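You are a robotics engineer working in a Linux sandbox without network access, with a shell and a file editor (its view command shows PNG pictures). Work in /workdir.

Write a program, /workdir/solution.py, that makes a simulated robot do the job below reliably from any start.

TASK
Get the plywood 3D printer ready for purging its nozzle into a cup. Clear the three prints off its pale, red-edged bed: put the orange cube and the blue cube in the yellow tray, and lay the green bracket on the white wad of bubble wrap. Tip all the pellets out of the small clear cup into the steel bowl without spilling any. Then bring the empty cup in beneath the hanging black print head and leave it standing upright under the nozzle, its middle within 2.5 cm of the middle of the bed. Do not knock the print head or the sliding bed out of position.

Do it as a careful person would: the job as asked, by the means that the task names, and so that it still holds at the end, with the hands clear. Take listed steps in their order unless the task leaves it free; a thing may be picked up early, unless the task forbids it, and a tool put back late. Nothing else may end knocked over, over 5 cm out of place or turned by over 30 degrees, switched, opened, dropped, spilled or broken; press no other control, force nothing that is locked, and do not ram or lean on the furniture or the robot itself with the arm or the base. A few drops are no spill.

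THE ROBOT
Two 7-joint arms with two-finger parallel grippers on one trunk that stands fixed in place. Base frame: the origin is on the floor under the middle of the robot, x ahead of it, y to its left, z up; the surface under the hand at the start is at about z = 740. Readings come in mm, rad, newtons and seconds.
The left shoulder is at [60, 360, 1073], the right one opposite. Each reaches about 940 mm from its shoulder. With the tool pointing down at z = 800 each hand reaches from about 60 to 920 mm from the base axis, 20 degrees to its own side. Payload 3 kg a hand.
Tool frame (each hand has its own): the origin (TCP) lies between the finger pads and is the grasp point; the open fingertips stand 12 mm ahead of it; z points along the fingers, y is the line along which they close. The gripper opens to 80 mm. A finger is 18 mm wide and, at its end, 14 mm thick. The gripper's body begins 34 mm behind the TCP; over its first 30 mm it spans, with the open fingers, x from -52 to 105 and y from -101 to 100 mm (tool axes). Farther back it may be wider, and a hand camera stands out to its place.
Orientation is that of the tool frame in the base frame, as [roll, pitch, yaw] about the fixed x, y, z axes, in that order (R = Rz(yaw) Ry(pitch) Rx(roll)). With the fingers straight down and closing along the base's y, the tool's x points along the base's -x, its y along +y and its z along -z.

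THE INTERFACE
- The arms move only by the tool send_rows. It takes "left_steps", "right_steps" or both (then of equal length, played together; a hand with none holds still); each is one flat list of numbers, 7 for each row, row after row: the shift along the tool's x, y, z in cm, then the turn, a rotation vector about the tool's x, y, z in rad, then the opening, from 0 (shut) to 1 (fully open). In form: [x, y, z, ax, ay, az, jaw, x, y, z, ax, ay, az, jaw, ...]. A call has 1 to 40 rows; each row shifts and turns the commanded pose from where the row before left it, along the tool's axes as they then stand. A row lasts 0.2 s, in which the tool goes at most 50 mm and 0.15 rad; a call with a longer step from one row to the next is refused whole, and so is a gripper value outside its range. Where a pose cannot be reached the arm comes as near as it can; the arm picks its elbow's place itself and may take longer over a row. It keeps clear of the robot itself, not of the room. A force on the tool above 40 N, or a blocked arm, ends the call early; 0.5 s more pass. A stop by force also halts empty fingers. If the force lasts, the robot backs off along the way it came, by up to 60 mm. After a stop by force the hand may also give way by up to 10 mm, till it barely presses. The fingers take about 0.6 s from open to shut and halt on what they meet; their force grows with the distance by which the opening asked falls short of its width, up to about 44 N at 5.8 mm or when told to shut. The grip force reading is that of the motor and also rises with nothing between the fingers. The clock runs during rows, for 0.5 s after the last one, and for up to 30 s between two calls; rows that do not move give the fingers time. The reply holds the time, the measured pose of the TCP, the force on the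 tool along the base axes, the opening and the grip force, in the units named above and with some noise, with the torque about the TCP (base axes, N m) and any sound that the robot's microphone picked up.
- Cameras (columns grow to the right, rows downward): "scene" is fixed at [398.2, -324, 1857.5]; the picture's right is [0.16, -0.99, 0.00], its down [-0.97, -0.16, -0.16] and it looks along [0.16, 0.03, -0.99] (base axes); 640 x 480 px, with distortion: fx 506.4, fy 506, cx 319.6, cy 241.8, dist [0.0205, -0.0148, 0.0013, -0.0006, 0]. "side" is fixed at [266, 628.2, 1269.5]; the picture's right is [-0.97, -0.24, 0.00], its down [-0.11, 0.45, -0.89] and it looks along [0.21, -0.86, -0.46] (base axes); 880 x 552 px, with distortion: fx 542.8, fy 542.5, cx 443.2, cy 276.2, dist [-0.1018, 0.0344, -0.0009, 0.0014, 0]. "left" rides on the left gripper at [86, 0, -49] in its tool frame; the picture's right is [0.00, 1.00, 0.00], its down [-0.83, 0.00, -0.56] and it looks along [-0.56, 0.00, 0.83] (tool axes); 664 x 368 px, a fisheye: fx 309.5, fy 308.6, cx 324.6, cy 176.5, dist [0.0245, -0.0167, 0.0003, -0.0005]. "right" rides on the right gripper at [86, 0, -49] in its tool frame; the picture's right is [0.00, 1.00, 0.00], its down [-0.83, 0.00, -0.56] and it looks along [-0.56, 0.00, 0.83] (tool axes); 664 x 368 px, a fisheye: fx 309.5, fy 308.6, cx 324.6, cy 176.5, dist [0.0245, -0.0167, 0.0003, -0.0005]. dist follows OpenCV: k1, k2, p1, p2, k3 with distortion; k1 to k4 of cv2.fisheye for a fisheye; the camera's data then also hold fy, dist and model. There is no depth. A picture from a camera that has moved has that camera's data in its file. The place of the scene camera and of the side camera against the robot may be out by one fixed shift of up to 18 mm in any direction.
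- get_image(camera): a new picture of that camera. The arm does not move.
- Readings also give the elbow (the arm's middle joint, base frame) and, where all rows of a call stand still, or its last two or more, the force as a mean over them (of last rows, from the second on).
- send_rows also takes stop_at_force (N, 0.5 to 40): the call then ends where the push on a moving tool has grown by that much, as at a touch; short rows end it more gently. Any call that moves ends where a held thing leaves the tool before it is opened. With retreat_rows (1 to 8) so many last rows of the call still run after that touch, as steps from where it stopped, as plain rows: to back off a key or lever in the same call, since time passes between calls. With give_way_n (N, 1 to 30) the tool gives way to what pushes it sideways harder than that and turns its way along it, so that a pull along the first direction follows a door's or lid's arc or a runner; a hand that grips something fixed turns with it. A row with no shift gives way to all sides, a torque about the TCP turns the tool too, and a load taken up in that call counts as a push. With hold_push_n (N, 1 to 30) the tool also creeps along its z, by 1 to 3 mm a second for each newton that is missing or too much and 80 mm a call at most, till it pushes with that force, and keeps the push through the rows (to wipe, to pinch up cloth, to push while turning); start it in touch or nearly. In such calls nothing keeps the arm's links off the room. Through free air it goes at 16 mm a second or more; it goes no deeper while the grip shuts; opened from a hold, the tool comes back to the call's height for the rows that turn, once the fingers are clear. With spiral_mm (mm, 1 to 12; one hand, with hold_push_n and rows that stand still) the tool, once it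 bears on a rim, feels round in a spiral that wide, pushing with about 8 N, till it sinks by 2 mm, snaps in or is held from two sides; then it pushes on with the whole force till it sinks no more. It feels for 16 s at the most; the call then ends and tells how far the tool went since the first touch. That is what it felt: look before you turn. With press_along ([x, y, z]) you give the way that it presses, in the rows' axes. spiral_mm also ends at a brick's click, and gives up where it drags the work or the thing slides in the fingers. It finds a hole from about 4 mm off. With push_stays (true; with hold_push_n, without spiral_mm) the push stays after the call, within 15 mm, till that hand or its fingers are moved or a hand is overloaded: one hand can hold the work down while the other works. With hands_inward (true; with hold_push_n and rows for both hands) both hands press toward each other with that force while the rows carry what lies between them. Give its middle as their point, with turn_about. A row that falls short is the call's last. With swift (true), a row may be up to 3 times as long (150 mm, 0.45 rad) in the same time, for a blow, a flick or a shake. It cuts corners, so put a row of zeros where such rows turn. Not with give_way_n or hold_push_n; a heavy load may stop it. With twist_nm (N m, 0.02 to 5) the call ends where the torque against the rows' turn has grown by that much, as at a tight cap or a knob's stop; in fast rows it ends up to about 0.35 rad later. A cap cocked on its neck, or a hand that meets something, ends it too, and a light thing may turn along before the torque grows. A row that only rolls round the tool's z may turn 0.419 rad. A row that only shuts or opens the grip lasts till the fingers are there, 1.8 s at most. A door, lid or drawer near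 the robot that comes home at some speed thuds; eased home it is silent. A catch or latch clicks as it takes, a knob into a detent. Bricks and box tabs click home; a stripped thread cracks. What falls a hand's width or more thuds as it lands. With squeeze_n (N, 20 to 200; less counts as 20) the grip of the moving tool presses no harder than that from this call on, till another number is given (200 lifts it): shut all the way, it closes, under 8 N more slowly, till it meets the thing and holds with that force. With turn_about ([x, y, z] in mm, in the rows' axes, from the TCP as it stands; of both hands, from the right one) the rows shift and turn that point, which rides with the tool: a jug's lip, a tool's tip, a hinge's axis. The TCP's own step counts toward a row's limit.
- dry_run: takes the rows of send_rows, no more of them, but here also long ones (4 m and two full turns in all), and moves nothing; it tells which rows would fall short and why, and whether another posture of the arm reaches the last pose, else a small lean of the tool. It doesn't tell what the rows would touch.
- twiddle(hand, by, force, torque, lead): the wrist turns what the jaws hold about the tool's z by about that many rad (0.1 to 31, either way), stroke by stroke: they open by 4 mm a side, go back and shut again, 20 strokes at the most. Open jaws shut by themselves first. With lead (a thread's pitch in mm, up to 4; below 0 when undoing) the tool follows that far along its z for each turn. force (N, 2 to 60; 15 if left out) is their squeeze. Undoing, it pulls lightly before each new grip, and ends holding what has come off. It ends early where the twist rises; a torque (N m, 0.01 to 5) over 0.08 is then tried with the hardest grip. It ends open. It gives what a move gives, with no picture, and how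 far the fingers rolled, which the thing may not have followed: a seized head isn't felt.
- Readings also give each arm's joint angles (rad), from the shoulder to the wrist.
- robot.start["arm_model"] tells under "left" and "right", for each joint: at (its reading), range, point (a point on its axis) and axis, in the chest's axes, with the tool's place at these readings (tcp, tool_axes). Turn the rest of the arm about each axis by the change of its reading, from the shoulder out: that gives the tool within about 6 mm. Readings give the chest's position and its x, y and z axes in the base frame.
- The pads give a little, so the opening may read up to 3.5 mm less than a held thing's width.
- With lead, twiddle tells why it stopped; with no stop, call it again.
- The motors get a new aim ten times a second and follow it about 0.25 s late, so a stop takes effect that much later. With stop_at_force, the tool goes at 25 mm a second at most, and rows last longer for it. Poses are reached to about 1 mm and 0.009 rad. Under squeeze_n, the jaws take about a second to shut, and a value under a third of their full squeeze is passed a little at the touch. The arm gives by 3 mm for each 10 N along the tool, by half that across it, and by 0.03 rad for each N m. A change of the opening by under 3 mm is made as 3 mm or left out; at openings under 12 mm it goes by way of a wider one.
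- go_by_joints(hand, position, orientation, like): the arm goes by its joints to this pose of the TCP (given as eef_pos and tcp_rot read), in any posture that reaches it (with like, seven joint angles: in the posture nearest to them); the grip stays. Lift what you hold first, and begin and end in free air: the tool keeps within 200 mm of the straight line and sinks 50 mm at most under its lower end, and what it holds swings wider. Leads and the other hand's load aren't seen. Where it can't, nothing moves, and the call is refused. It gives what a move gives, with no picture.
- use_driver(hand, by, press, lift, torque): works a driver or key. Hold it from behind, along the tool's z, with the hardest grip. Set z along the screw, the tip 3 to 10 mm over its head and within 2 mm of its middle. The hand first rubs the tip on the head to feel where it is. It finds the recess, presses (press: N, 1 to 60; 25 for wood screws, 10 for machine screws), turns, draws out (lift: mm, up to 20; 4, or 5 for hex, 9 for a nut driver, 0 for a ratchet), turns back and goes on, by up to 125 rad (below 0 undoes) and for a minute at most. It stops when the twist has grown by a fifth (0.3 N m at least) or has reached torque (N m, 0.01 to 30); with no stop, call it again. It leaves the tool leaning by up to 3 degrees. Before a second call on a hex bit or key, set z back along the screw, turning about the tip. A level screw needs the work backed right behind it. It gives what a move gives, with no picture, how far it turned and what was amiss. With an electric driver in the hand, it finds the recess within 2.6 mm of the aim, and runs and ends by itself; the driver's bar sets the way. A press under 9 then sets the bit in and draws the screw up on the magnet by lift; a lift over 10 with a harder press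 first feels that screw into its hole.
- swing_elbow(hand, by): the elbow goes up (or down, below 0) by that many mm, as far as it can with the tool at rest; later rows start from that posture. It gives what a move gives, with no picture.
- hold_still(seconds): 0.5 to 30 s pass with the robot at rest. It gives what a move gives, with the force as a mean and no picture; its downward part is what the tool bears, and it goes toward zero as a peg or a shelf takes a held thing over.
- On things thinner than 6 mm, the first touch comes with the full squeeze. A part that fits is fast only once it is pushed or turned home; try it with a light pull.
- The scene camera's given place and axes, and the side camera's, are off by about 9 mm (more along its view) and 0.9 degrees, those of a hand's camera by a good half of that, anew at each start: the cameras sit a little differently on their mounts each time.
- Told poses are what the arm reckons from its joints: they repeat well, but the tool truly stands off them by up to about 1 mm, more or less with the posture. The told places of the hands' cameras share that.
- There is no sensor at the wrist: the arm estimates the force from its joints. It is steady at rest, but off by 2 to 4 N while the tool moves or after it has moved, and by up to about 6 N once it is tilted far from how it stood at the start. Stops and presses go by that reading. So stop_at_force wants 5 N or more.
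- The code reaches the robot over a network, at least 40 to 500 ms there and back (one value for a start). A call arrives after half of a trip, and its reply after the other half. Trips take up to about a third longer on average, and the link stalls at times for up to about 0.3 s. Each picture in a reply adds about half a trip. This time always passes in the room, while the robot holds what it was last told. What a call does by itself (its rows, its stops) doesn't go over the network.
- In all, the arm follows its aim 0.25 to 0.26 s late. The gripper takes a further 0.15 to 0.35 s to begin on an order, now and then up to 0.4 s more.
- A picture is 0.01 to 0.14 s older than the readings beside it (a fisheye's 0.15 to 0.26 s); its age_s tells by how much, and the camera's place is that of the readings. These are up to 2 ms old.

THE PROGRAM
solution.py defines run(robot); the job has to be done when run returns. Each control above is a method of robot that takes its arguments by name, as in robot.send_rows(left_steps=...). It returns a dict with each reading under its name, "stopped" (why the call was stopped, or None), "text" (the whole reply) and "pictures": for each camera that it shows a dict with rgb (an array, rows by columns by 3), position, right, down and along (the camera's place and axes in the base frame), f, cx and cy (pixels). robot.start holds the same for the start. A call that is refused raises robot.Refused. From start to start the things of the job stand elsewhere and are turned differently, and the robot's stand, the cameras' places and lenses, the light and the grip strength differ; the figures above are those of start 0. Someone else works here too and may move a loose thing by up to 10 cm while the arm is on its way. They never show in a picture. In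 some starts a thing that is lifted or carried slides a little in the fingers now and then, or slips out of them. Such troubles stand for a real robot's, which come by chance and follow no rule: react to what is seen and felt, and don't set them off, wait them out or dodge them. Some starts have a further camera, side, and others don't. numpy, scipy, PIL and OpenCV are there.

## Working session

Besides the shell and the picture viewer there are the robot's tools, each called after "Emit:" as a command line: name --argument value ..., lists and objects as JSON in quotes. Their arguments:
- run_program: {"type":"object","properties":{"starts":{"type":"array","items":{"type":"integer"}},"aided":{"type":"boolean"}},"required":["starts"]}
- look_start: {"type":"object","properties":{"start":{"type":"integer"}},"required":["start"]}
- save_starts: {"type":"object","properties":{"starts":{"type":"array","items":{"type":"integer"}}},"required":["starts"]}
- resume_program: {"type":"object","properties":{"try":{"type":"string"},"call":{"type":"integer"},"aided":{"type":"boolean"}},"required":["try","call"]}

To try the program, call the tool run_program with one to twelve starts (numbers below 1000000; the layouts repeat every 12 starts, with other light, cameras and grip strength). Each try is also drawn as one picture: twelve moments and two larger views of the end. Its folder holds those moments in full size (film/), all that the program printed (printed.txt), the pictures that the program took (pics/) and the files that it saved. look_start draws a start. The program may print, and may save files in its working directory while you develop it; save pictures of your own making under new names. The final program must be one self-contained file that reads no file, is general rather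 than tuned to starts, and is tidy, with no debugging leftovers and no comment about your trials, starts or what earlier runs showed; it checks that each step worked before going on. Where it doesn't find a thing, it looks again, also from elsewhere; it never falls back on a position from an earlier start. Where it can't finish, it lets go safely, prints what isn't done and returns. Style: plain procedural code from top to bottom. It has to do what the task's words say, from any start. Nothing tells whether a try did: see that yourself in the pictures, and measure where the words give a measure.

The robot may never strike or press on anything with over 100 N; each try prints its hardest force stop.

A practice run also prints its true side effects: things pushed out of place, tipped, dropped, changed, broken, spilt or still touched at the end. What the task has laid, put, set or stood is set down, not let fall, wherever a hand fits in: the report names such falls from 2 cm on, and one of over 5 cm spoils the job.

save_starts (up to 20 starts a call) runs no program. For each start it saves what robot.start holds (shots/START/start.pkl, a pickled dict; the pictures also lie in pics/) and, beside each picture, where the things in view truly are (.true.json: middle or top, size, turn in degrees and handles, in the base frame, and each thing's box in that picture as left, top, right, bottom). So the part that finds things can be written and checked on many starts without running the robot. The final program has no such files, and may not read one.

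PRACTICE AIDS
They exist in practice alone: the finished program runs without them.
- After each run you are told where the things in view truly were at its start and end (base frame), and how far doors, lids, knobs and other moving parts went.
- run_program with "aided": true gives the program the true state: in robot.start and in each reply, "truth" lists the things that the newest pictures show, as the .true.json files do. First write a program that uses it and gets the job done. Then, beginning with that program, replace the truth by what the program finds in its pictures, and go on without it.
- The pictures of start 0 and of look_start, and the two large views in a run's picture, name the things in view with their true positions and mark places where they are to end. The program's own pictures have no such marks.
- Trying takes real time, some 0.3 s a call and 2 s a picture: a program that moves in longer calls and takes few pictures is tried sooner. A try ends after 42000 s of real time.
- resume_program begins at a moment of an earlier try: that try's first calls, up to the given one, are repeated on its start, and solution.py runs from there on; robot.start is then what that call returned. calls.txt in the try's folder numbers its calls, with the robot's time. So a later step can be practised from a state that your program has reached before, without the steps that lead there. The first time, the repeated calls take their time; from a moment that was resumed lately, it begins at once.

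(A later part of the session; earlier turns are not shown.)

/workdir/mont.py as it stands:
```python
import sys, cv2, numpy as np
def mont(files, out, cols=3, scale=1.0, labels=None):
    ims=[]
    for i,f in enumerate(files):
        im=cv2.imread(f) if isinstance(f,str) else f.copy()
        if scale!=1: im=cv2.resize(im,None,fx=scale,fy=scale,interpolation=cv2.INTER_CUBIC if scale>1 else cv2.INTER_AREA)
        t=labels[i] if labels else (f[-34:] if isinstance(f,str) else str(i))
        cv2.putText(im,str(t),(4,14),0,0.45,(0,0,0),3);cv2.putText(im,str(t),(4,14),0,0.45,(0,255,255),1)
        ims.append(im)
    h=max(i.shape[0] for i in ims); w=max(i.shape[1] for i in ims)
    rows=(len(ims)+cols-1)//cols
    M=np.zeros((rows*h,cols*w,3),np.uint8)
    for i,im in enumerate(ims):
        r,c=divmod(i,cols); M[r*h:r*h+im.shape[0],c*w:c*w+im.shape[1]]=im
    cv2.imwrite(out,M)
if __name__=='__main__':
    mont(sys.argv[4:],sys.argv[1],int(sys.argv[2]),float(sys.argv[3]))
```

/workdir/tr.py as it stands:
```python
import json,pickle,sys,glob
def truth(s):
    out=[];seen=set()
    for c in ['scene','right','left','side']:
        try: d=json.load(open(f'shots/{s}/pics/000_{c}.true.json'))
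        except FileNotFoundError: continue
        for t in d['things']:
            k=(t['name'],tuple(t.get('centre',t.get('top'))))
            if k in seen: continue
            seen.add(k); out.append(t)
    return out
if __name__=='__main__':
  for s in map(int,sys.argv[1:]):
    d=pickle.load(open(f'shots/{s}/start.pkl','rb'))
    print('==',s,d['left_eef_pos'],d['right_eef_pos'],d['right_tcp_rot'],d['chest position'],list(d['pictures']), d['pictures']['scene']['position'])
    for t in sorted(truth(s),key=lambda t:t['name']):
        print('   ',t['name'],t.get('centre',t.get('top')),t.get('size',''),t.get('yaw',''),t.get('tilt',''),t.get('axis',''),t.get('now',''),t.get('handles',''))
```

View /workdir/tmp/a.png

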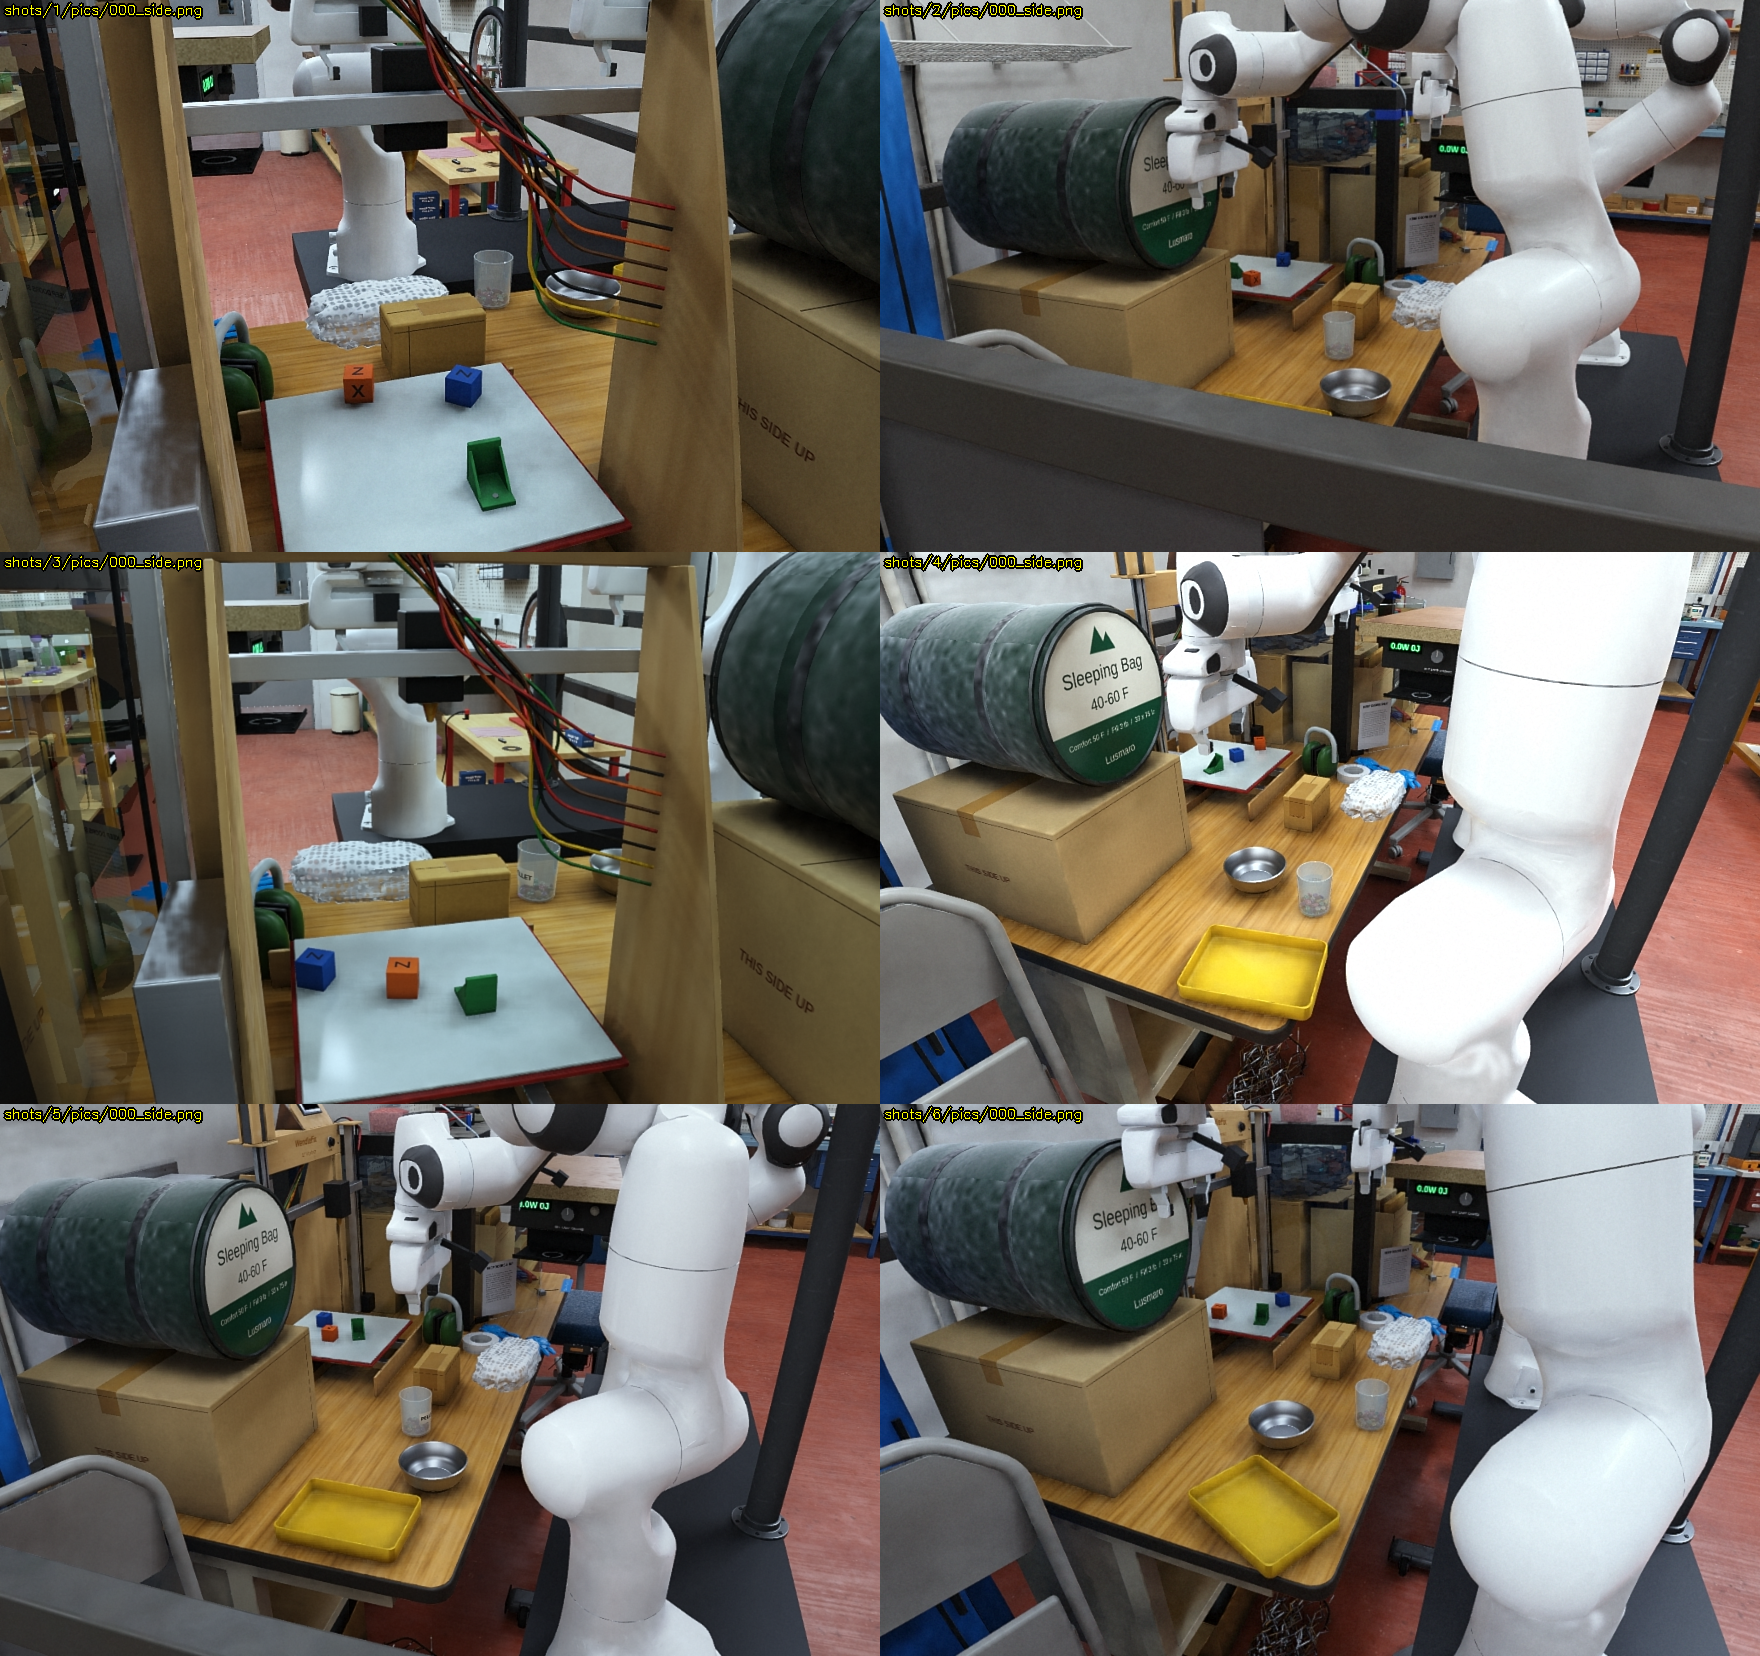

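View /workdir/tmp/b.png

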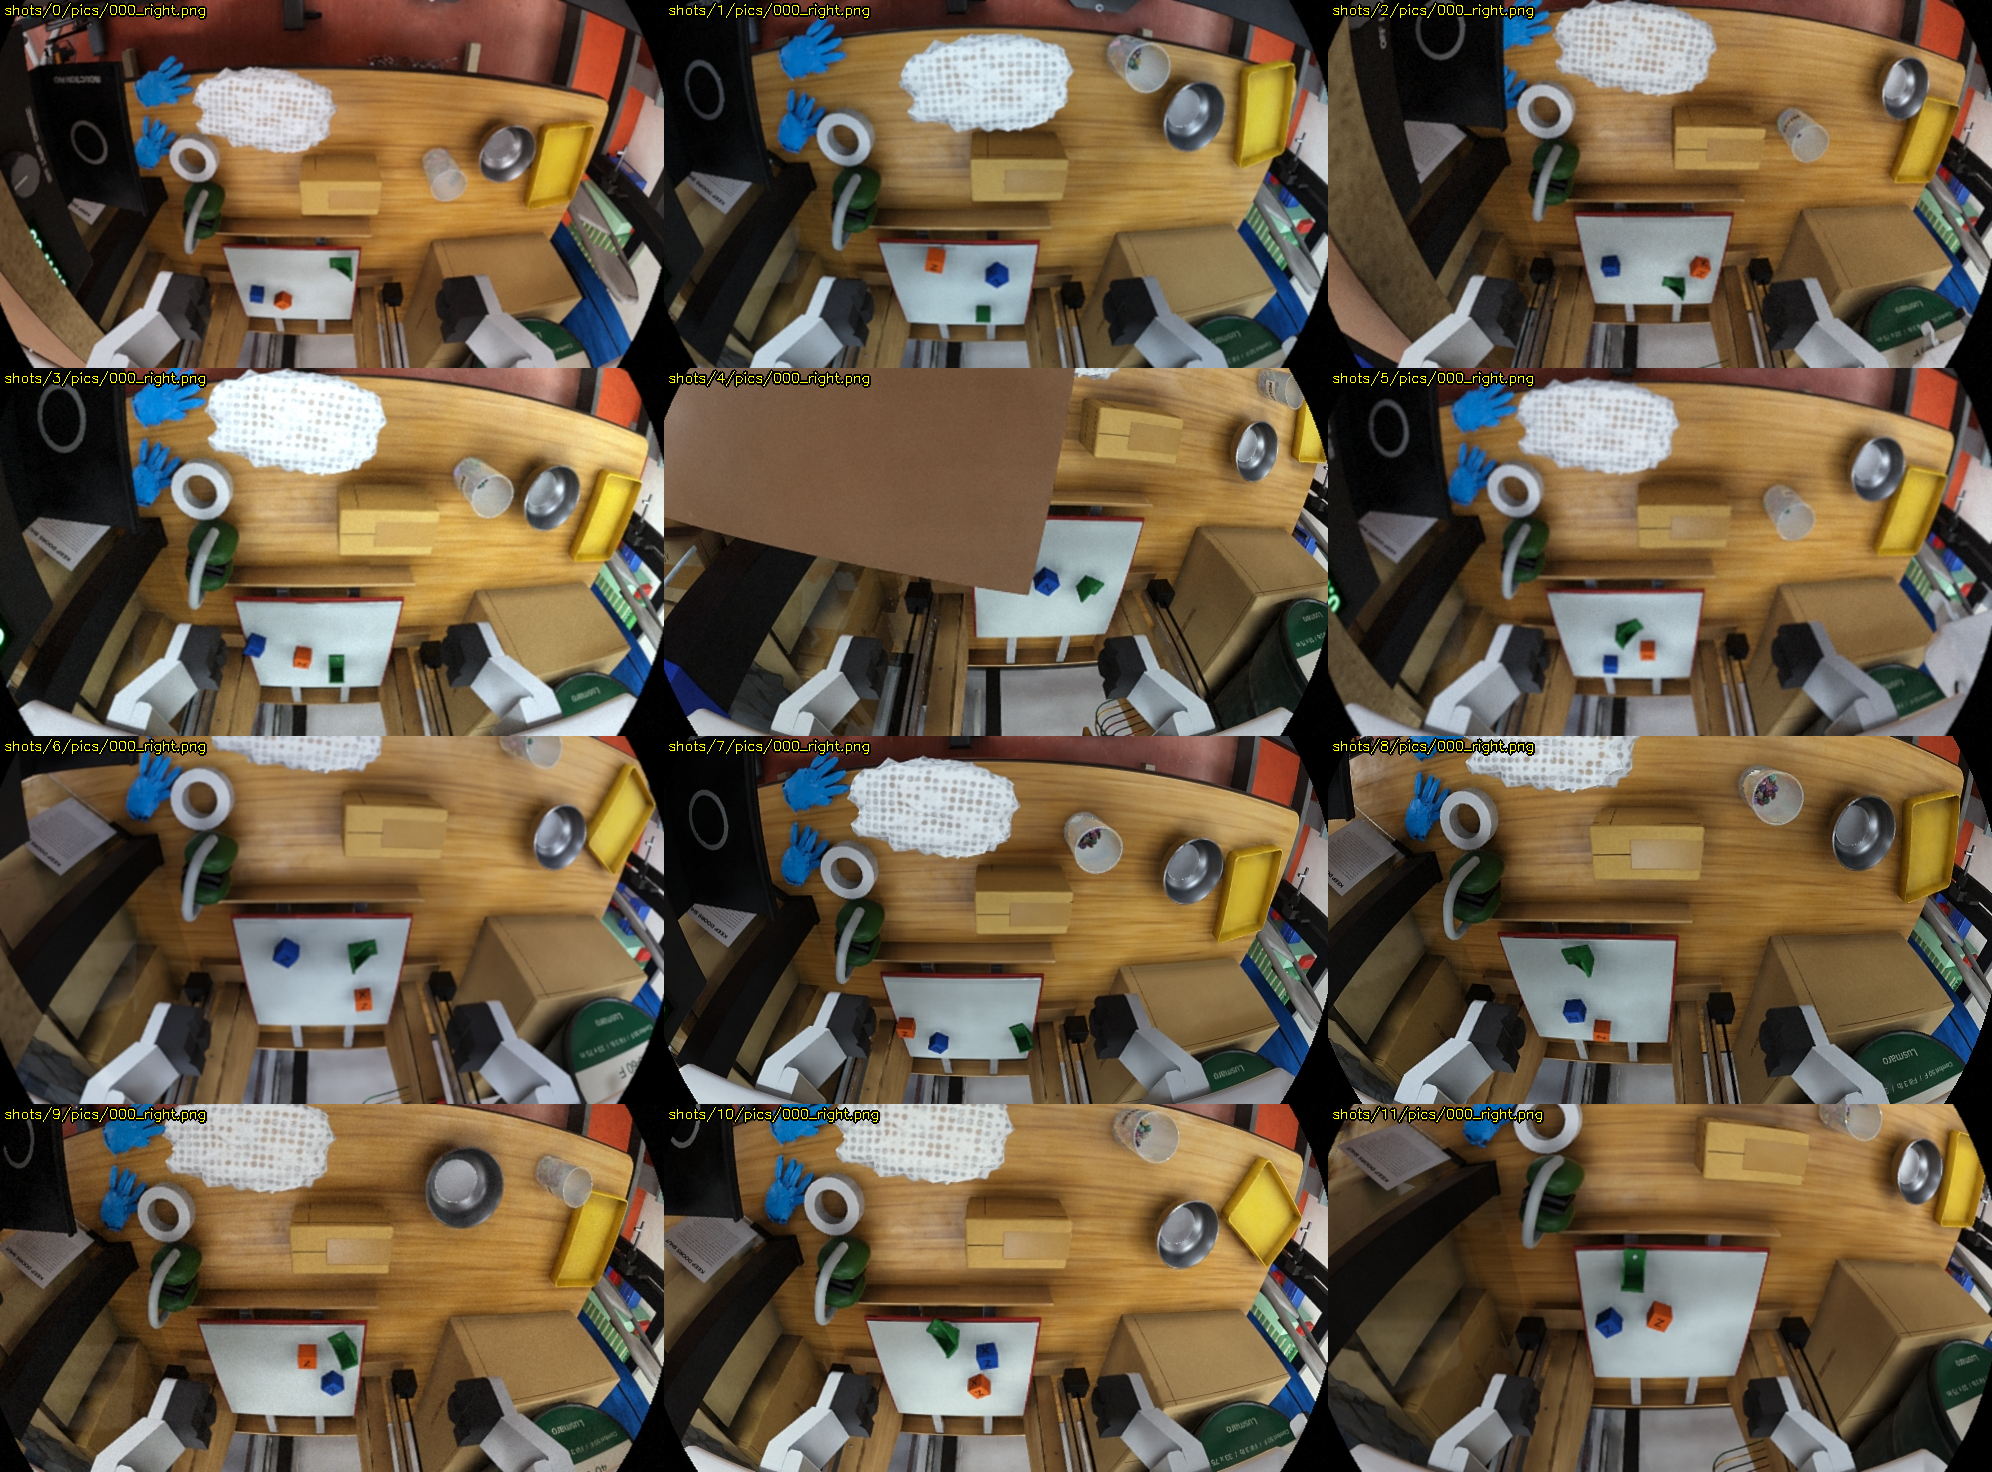

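```bash
cd /workdir && cat > geo.py <<'E'
import numpy as np, cv2, json, pickle
from tr import truth
def loadcam(path):
    c=json.load(open(path.replace('.png','.json')))
    for k in ['position','right','down','along','dist']: c[k]=np.array(c[k],float)
    c['rgb']=cv2.imread(path)[:,:,::-1].copy()
    return c
def KR(c):
    return np.array([[c['f'],0,c['cx']],[0,c.get('fy',c['f']),c['cy']],[0,0,1.]]), np.array([c['right'],c['down'],c['along']])
def proj(c,P):
    K,R=KR(c); Q=(np.asarray(P,float).reshape(-1,3)-c['position'])@R.T
    d=c['dist']
    if c['model']=='fisheye':
        r=np.hypot(Q[:,0],Q[:,1])+1e-9; th=np.arctan2(r,Q[:,2]); t2=th*th
        s=th*(1+t2*(d[0]+t2*(d[1]+t2*(d[2]+t2*d[3]))))/r
        uv=np.c_[Q[:,0]*s*K[0,0]+K[0,2],Q[:,1]*s*K[1,1]+K[1,2]]; uv[th>1.45]=np.nan
        return uv
    uv=cv2.projectPoints(Q,np.zeros(3),np.zeros(3),K,d)[0].reshape(-1,2)
    uv[(Q[:,2]<=1)|(np.hypot(Q[:,0],Q[:,1])>1.3*Q[:,2])]=np.nan
    return uv
def rays(c,uv):
    K,R=KR(c); uv=np.asarray(uv,float).reshape(-1,1,2)
    n=(cv2.fisheye.undistortPoints(uv,K,c['dist']) if c['model']=='fisheye' else cv2.undistortPoints(uv,K,c['dist'])).reshape(-1,2)
    v=np.c_[n,np.ones(len(n))]@R
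    return v/np.linalg.norm(v,axis=1,keepdims=True)
def onz(c,uv,z):
    v=rays(c,uv); return c['position']+v*((z-c['position'][2])/v[:,2])[:,None]
def tri(obs):
    A=np.zeros((3,3));b=np.zeros(3)
    for o,v in obs:
        M=np.eye(3)-np.outer(v,v);A+=M;b+=M@o
    p=np.linalg.solve(A,b)
    return p,[round(float(np.linalg.norm(np.cross(p-o,v))),1) for o,v in obs]
def bed(s):
    t=[t for t in truth(s%12) if t['name']=='plywood printer bed'][0]
    return np.array([*t['centre'][:2],0.])
def drawbox(im,c,cen,size,yaw=0,col=(0,255,0),sc=1):
    cs,sn=np.cos(np.radians(yaw)),np.sin(np.radians(yaw)); R=np.array([[cs,-sn,0],[sn,cs,0],[0,0,1]])
    V=np.array([[i,j,k] for i in(-.5,.5) for j in(-.5,.5) for k in(-.5,.5)])
    P=(V*size)@R.T+cen
    for a in range(8):
        for b in range(a):
            if np.abs(V[a]-V[b]).sum()==1:
                uv=(proj(c,np.linspace(P[a],P[b],30))+.5)*sc-.5
                for p,q in zip(uv[:-1],uv[1:]):
                    if np.isfinite(p).all() and np.isfinite(q).all(): cv2.line(im,tuple(np.round(p).astype(int)),tuple(np.round(q).astype(int)),col,1,cv2.LINE_AA)
E
grep -ho '{"name": "plywood printer \(gantry\|print head\)[^}]*}' shots/{1,3,4,5}/pics/*.true.json | head -20; grep -ho '"name": "[^"]*"' shots/*/pics/*.true.json | sort | uniq -c
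python3 - <<'E'
from geo import *
seen={}
for s in range(20):
    b=bed(s)
    for t in truth(s):
        if t['name'] in('test cube','printed bracket','kitting tray floor','kitting tray','pellet cup','sorting bowl'): continue
        k=(t['name'],tuple(np.array(t.get('centre',t.get('top')))-b))
        if k not in seen:
            seen[k]=1; print(s,t['name'],np.array(k[1]),t.get('size'),t.get('yaw'))
E
```

```text
{"name": "plywood printer print head", "centre": [676.0, -455.0, 1132.0], "moves": "slides", "axis": [0.0, -1.0, 0.0], "now": 0.0, "shut_open": [-120.0, 120.0], "box": [29, 329, 68, 363]}
{"name": "plywood printer gantry", "centre": [709.0, -460.0, 1130.0], "moves": "slides", "axis": [0.0, 0.0, 1.0], "now": 240.0, "shut_open": [0.0, 250.0], "box": [0, 342, 21, 368]}
{"name": "plywood printer print head", "centre": [676.0, -455.0, 1132.0], "moves": "slides", "axis": [0.0, -1.0, 0.0], "now": 0.0, "shut_open": [-120.0, 120.0], "box": [283, 424, 293, 433]}
{"name": "plywood printer gantry", "centre": [709.0, -460.0, 1130.0], "moves": "slides", "axis": [0.0, 0.0, 1.0], "now": 240.0, "shut_open": [0.0, 250.0]}
{"name": "plywood printer print head", "centre": [676.0, -455.0, 1132.0], "moves": "slides", "axis": [0.0, -1.0, 0.0], "now": 0.0, "shut_open": [-120.0, 120.0], "box": [449, 59, 491, 103]}
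{"name": "plywood printer gantry", "centre": [709.0, -460.0, 1130.0], "moves": "slides", "axis": [0.0, 0.0, 1.0], "now": 240.0, "shut_open": [0.0, 250.0], "box": [371, 59, 566, 81]}
{"name": "plywood printer print head", "centre": [676.0, -455.0, 1132.0], "moves": "slides", "axis": [0.0, -1.0, 0.0], "now": 0.0, "shut_open": [-120.0, 120.0], "box": [370, 45, 448, 171]}
{"name": "plywood printer gantry", "centre": [709.0, -460.0, 1130.0], "moves": "slides", "axis": [0.0, 0.0, 1.0], "now": 240.0, "shut_open": [0.0, 250.0], "box": [182, 84, 643, 137]}
{"name": "plywood printer print head", "centre": [726.0, -455.0, 1132.0], "moves": "slides", "axis": [0.0, -1.0, 0.0], "now": 0.0, "shut_open": [-120.0, 120.0], "box": [64, 349, 93, 372]}
{"name": "plywood printer gantry", "centre": [759.0, -460.0, 1130.0], "moves": "slides", "axis": [0.0, 0.0, 1.0], "now": 240.0, "shut_open": [0.0, 250.0]}
{"name": "plywood printer print head", "centre": [726.0, -455.0, 1132.0], "moves": "slides", "axis": [0.0, -1.0, 0.0], "now": 0.0, "shut_open": [-120.0, 120.0]}
{"name": "plywood printer gantry", "centre": [759.0, -460.0, 1130.0], "moves": "slides", "axis": [0.0, 0.0, 1.0], "now": 240.0, "shut_open": [0.0, 250.0]}
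{"name": "plywood printer print head", "centre": [726.0, -455.0, 1132.0], "moves": "slides", "axis": [0.0, -1.0, 0.0], "now": 0.0, "shut_open": [-120.0, 120.0], "box": [159, 54, 196, 100]}
{"name": "plywood printer gantry", "centre": [759.0, -460.0, 1130.0], "moves": "slides", "axis": [0.0, 0.0, 1.0], "now": 240.0, "shut_open": [0.0, 250.0], "box": [141, -1, 181, 190]}
{"name": "plywood printer print head", "centre": [726.0, -455.0, 1132.0], "moves": "slides", "axis": [0.0, -1.0, 0.0], "now": 0.0, "shut_open": [-120.0, 120.0], "box": [396, 58, 465, 170]}
{"name": "plywood printer gantry", "centre": [759.0, -460.0, 1130.0], "moves": "slides", "axis": [0.0, 0.0, 1.0], "now": 240.0, "shut_open": [0.0, 250.0], "box": [228, 95, 641, 130]}
{"name": "plywood printer print head", "centre": [726.0, -405.0, 1132.0], "moves": "slides", "axis": [0.0, -1.0, 0.0], "now": 0.0, "shut_open": [-120.0, 120.0]}
{"name": "plywood printer gantry", "centre": [759.0, -410.0, 1130.0], "moves": "slides", "axis": [0.0, 0.0, 1.0], "now": 240.0, "shut_open": [0.0, 250.0]}
{"name": "plywood printer print head", "centre": [726.0, -405.0, 1132.0], "moves": "slides", "axis": [0.0, -1.0, 0.0], "now": 0.0, "shut_open": [-120.0, 120.0], "box": [397, 352, 463, 399]}
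{"name": "plywood printer gantry", "centre": [759.0, -410.0, 1130.0], "moves": "slides", "axis": [0.0, 0.0, 1.0], "now": 240.0, "shut_open": [0.0, 250.0]}
      4 "name": "bike desk clamp knob"
     52 "name": "bike desk"
     68 "name": "bike load selector dial"
     20 "name": "camping carton"
     36 "name": "ear muffs"
     12 "name": "enclosure left door"
     44 "name": "filament feed tube"
     80 "name": "kitting tray floor"
     40 "name": "kitting tray"
     52 "name": "packed sleeping bag"
     80 "name": "pellet cup"
     80 "name": "plywood printer bed"
     56 "name": "plywood printer gantry"
      8 "name": "plywood printer home button"
     56 "name": "plywood printer power switch"
     68 "name": "plywood printer print head"
     80 "name": "printed bracket"
      8 "name": "safety glasses"
     64 "name": "small carton"
     80 "name": "sorting bowl"
     16 "name": "tape roll"
    160 "name": "test cube"
      8 "name": "used glove"
     80 "name": "wad of bubble wrap"
0 wad of bubble wrap [-408.  -29.  775.] [230.0, 130.0, 70.0] -98.0
0 plywood printer bed [  0.   0. 804.] None None
0 bike load selector dial [-509. -136. 1100.] None None
0 bike desk [-617. -295. 1136.] None None
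0 small carton [-274.   93.  782.] [130.0, 70.0, 85.0] -90.0
1 wad of bubble wrap [-394.   49.  775.] [230.0, 130.0, 70.0] -88.0
1 plywood printer power switch [  44.  172. 1034.] None None
1 plywood printer print head [ -19.    0. 1132.] None None
1 packed sleeping bag [ 140.  455. 1103.] [293.0, 435.0, 290.0] -90.0
1 plywood printer gantry [  14.   -5. 1130.] None None
2 camping carton [100. 475. 849.] [330.0, 380.0, 218.0] -90.0
2 filament feed tube [-209. -324. 1250.] None None
3 tape roll [-309. -173.  752.] [92.0, 92.0, 24.0] -90.0
3 ear muffs [-210. -168.  809.] [117.0, 75.0, 138.0] -20.0
4 enclosure left door [-333. -404.  964.] None None
4 safety glasses [-146. -445. 1262.] [134.0, 71.0, 44.0] -20.0
7 used glove [-449. -209.  746.] [113.0, 76.0, 12.0] 110.0
11 plywood printer home button [  50. -140. 1237.] None None
12 bike desk clamp knob [-655. -238.  847.] None None
```

Emit:
save_starts --starts '[20,21,22,23,24,25,26,27,28,29,30,31,32,33,34,35,36,37,38,39]'

```text
shots/20: start.pkl, pics/000_scene.true.json, pics/000_right.true.json, pics/000_left.true.json, pics/000_side.true.json
shots/21: start.pkl, pics/000_scene.true.json, pics/000_right.true.json, pics/000_left.true.json, pics/000_side.true.json
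shots/22: start.pkl, pics/000_scene.true.json, pics/000_right.true.json, pics/000_left.true.json, pics/000_side.true.json
shots/23: start.pkl, pics/000_scene.true.json, pics/000_right.true.json, pics/000_left.true.json, pics/000_side.true.json
shots/24: start.pkl, pics/000_scene.true.json, pics/000_right.true.json, pics/000_left.true.json, pics/000_side.true.json
shots/25: start.pkl, pics/000_scene.true.json, pics/000_right.true.json, pics/000_left.true.json, pics/000_side.true.json
shots/26: start.pkl, pics/000_scene.true.json, pics/000_right.true.json, pics/000_left.true.json, pics/000_side.true.json
shots/27: start.pkl, pics/000_scene.true.json, pics/000_right.true.json, pics/000_left.true.json, pics/000_side.true.json
shots/28: start.pkl, pics/000_scene.true.json, pics/000_right.true.json, pics/000_left.true.json, pics/000_side.true.json
shots/29: start.pkl, pics/000_scene.true.json, pics/000_right.true.json, pics/000_left.true.json, pics/000_side.true.json
shots/30: start.pkl, pics/000_scene.true.json, pics/000_right.true.json, pics/000_left.true.json, pics/000_side.true.json
shots/31: start.pkl, pics/000_scene.true.json, pics/000_right.true.json, pics/000_left.true.json, pics/000_side.true.json
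shots/32: start.pkl, pics/000_scene.true.json, pics/000_right.true.json, pics/000_left.true.json, pics/000_side.true.json
shots/33: start.pkl, pics/000_scene.true.json, pics/000_right.true.json, pics/000_left.true.json, pics/000_side.true.json
shots/34: start.pkl, pics/000_scene.true.json, pics/000_right.true.json, pics/000_left.true.json, pics/000_side.true.json
shots/35: start.pkl, pics/000_scene.true.json, pics/000_right.true.json, pics/000_left.true.json, pics/000_side.true.json
shots/36: start.pkl, pics/000_scene.true.json, pics/000_right.true.json, pics/000_left.true.json, pics/000_side.true.json
shots/37: start.pkl, pics/000_scene.true.json, pics/000_right.true.json, pics/000_left.true.json, pics/000_side.true.json
shots/38: start.pkl, pics/000_scene.true.json, pics/000_right.true.json, pics/000_left.true.json, pics/000_side.true.json
shots/39: start.pkl, pics/000_scene.true.json, pics/000_right.true.json, pics/000_left.true.json, pics/000_side.true.json
```

```bash
cd /workdir; python3 - <<'E'
from geo import *
for s in range(40):
    b=bed(s); d=pickle.load(open(f'shots/{s}/start.pkl','rb'))
    P=d['pictures']
    print(s,'L',np.round(d['left_eef_pos']-b),'R',np.round(d['right_eef_pos']-b),'scene',np.round(P['scene']['position']-b),round(P['scene']['f']),'side',np.round(P['side']['position']-b) if 'side' in P else None,round(P['right']['f']),P['right']['rgb'].shape[:2], np.round(d['right_joint angles'],1))
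E
python3 mont.py tmp/a.png 4 0.55 shots/{7,8,9,10,11,12,13,14,15,16,17,18,19,20,21,22}/pics/000_side.png
```

```text
0 L [-461.  415. 1153.] R [-500.   70. 1166.] scene [-397.  131. 1858.] 506 side [-529. 1083. 1270.] 310 (368, 664) [-0.  -1.1 -0.1  2.7 -0.1  1.6 -0. ]
1 L [-290.  386. 1126.] R [-426.   51. 1119.] scene [-606.  360. 1804.] 420 side [ 486. -124. 1202.] 310 (368, 664) [ 0.1 -1.2 -0.2  2.8 -0.2  1.5  0. ]
2 L [-140.  447. 1090.] R [-402.   -5. 1160.] scene [-485.  296. 1838.] 528 side [-708. 1396. 1286.] 310 (368, 664) [-0.1 -0.9 -0.1  2.6 -0.   1.4 -0.1]
3 L [-411.  426. 1148.] R [-401.   13. 1102.] scene [-208.  447. 2201.] 627 side [ 547. -107. 1192.] 310 (368, 664) [-0.3 -0.9 -0.   2.7 -0.   1.3 -0.3]
4 L [-260.  430. 1057.] R [-270. -108. 1154.] scene [-438.  323. 2234.] 550 side [-644. 1073. 1320.] 310 (368, 664) [-0.3 -0.4 -0.   2.2 -0.   1.3 -0.3]
5 L [-336.  369. 1057.] R [-414.   50. 1139.] scene [ -73.  530. 1819.] 498 side [-647. 1377. 1412.] 310 (368, 664) [ 0.  -1.  -0.   2.7 -0.   1.4  0. ]
6 L [-134.  414. 1156.] R [-321.    4. 1137.] scene [-269.  145. 1859.] 440 side [-582. 1071. 1294.] 310 (368, 664) [-0.1 -0.6 -0.   2.5 -0.   1.3 -0.1]
7 L [-412.  360. 1144.] R [-422.   44. 1109.] scene [-208.   19. 1821.] 367 side [ 568.   31. 1232.] 310 (368, 664) [ 0.1 -1.  -0.1  2.8 -0.   1.4  0. ]
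8 L [-141.  420. 1162.] R [-335.   96. 1108.] scene [-368.  107. 1870.] 424 side [ 925.  -72. 1408.] 310 (368, 664) [-0.1 -0.8 -0.   2.7 -0.   1.3 -0.1]
9 L [-260.  442. 1124.] R [-379.   75. 1124.] scene [-646.  255. 1768.] 535 side [-353. 1093. 1294.] 310 (368, 664) [ 0.  -0.8 -0.1  2.6 -0.1  1.3 -0. ]
10 L [-261.  380. 1109.] R [-360.   53. 1108.] scene [ 136.   36. 2094.] 615 side [-318. 1115. 1245.] 310 (368, 664) [ 0.  -0.7 -0.   2.6 -0.   1.2  0. ]
11 L [-211.  419. 1087.] R [-240.  -38. 1124.] scene [-366.  531. 1834.] 449 side [-1897.   -61.  1185.] 310 (368, 664) [-0.3 -0.4 -0.   2.4 -0.   1.2 -0.3]
12 L [-387.  410. 1108.] R [-441.   22. 1080.] scene [-127.  458. 1844.] 471 side [-286. 1118. 1297.] 310 (368, 664) [-0.2 -0.8 -0.   2.8 -0.   1.2 -0.2]
13 L [-363.  403. 1148.] R [-294.  -73. 1122.] scene [-168.  670. 1787.] 476 side [1077. -424. 1582.] 310 (368, 664) [-0.4 -0.6 -0.   2.5 -0.   1.2 -0.4]
14 L [-203.  407. 1106.] R [-353.   48. 1094.] scene [-280.  618. 2167.] 618 side [-707. 1346. 1421.] 310 (368, 664) [ 0.  -0.7 -0.   2.7 -0.   1.2  0. ]
15 L [-260.  452. 1128.] R [-480.   48. 1164.] scene [-393.   23. 1822.] 466 side [-441. 1137. 1211.] 310 (368, 664) [-0.  -1.2 -0.1  2.7 -0.1  1.6 -0.1]
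16 L [-178.  405. 1094.] R [-522. -342. 1212.] scene [-575.  238. 1968.] 522 side [-444. 1169. 1210.] 310 (368, 664) [-1.1 -0.4 -0.1  2.2 -0.   1.4 -1.1]
17 L [-260.  411. 1143.] R [-390.   -5. 1146.] scene [ -59.  210. 2209.] 641 side [-471. 1080. 1314.] 310 (368, 664) [-0.1 -0.8 -0.1  2.6 -0.1  1.4 -0.1]
18 L [-260.  420. 1157.] R [-403.    8. 1164.] scene [-221.   12. 1831.] 518 side [-710. 1430. 1250.] 310 (368, 664) [-0.1 -0.9 -0.   2.6 -0.   1.5 -0.1]
19 L [-260.  426. 1091.] R [-453.   18. 1144.] scene [-334. -106. 1775.] 474 side [-594. 1382. 1409.] 310 (368, 664) [-0.  -1.1 -0.1  2.7 -0.1  1.5 -0.1]
20 L [-158.  475. 1154.] R [-341.  132. 1156.] scene [-690.   38. 2135.] 641 side [-1766.   -46.  1589.] 310 (368, 664) [ 0.  -0.9 -0.   2.6 -0.   1.4 -0. ]
21 L [-260.  472. 1158.] R [-463.   60. 1130.] scene [-432.  -44. 1775.] 517 side [-379. 1137. 1156.] 310 (368, 664) [ 0.  -1.1 -0.1  2.8 -0.1  1.5 -0. ]
22 L [-143.  374. 1143.] R [-273.  -29. 1125.] scene [-451.  300. 1837.] 456 side [-366. 1116. 1237.] 310 (368, 664) [-0.2 -0.4  0.   2.4  0.   1.2 -0.2]
23 L [-290.  388. 1122.] R [-249.  -57. 1155.] scene [ -86.  149. 1842.] 438 side [-1874.  -141.  1206.] 310 (368, 664) [-0.3 -0.5 -0.   2.3 -0.   1.3 -0.4]
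24 L [-310.  453. 1108.] R [-436.   25. 1063.] scene [-313.  267. 1869.] 475 side [-508. 1079. 1291.] 310 (368, 664) [-0.2 -0.8 -0.   2.8 -0.   1.1 -0.2]
25 L [-218.  368. 1115.] R [-268.  -25. 1104.] scene [-574.  384. 1813.] 405 side [ 472. -190. 1095.] 310 (368, 664) [-0.3 -0.5 -0.   2.5 -0.   1.2 -0.3]
26 L [-262.  444. 1128.] R [-413.   51. 1088.] scene [-302.   50. 1840.] 593 side [-343. 1109. 1303.] 310 (368, 664) [ 0.1 -0.9 -0.   2.8 -0.   1.3  0. ]
27 L [-260.  446. 1102.] R [-448.    9. 1134.] scene [-368.  -19. 1806.] 517 side [-423. 1103. 1309.] 310 (368, 664) [-0.3 -1.  -0.   2.7 -0.   1.4 -0.3]
28 L [-336.  367. 1087.] R [-437.   30. 1079.] scene [-357.  678. 2173.] 514 side [-644. 1080. 1304.] 310 (368, 664) [ 0.1 -1.1 -0.1  2.9 -0.1  1.3  0.1]
29 L [-260.  417. 1099.] R [-235.  -48. 1108.] scene [-440.  -20. 2170.] 641 side [-470. 1105. 1252.] 310 (368, 664) [-0.2 -0.3  0.   2.3  0.   1.1 -0.2]
30 L [-411.  368. 1160.] R [-437.   30. 1073.] scene [-118.  208. 1850.] 420 side [-329. 1140. 1238.] 310 (368, 664) [ 0.1 -1.1 -0.1  2.9 -0.1  1.3  0.1]
31 L [-212.  400. 1070.] R [-434.   33. 1063.] scene [-291.   51. 1830.] 556 side [-481. 1089. 1244.] 310 (368, 664) [ 0.  -1.  -0.1  2.9 -0.1  1.3  0. ]
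32 L [-210.  493. 1079.] R [-349.  106. 1148.] scene [-389.  172. 2227.] 583 side [-357. 1182. 1259.] 310 (368, 664) [-0.1 -0.9 -0.1  2.6 -0.   1.4 -0.1]
33 L [-337.  415. 1079.] R [-288.   15. 1093.] scene [-122.  461. 1800.] 501 side [-376. 1104. 1262.] 310 (368, 664) [-0.2 -0.5 -0.   2.5 -0.   1.1 -0.2]
34 L [-336.  371. 1072.] R [-429.   37. 1076.] scene [ 122.   70. 2105.] 619 side [ 486. -130. 1102.] 310 (368, 664) [ 0.1 -1.  -0.1  2.9 -0.1  1.3  0. ]
35 L [-210.  453. 1064.] R [-411.   61. 1122.] scene [-236.  147. 1858.] 447 side [ 579.    5. 1144.] 310 (368, 664) [ 0.1 -1.1 -0.1  2.8 -0.1  1.5  0. ]
36 L [-198.  474. 1125.] R [-411.   48. 1143.] scene [-352.  127. 1856.] 446 side [-258. 1141. 1238.] 310 (368, 664) [-0.1 -0.7 -0.   2.6 -0.   1.3 -0.1]
37 L [-156.  358. 1083.] R [-243.  -28. 1126.] scene [-504.  421. 1831.] 399 side [ 391. -202. 1301.] 310 (368, 664) [-0.3 -0.5 -0.   2.4 -0.   1.2 -0.3]
38 L [-162.  394. 1086.] R [-352.   46. 1157.] scene [-368.   -5. 1821.] 531 side [ 638.   -9. 1083.] 310 (368, 664) [ 0.1 -0.7 -0.   2.5 -0.   1.4  0. ]
39 L [-206.  438. 1099.] R [-454.   29. 1093.] scene [-435.  373. 2196.] 636 side [-446. 1144. 1178.] 310 (368, 664) [ 0.1 -1.1 -0.3  2.8 -0.2  1.4 -0. ]
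```

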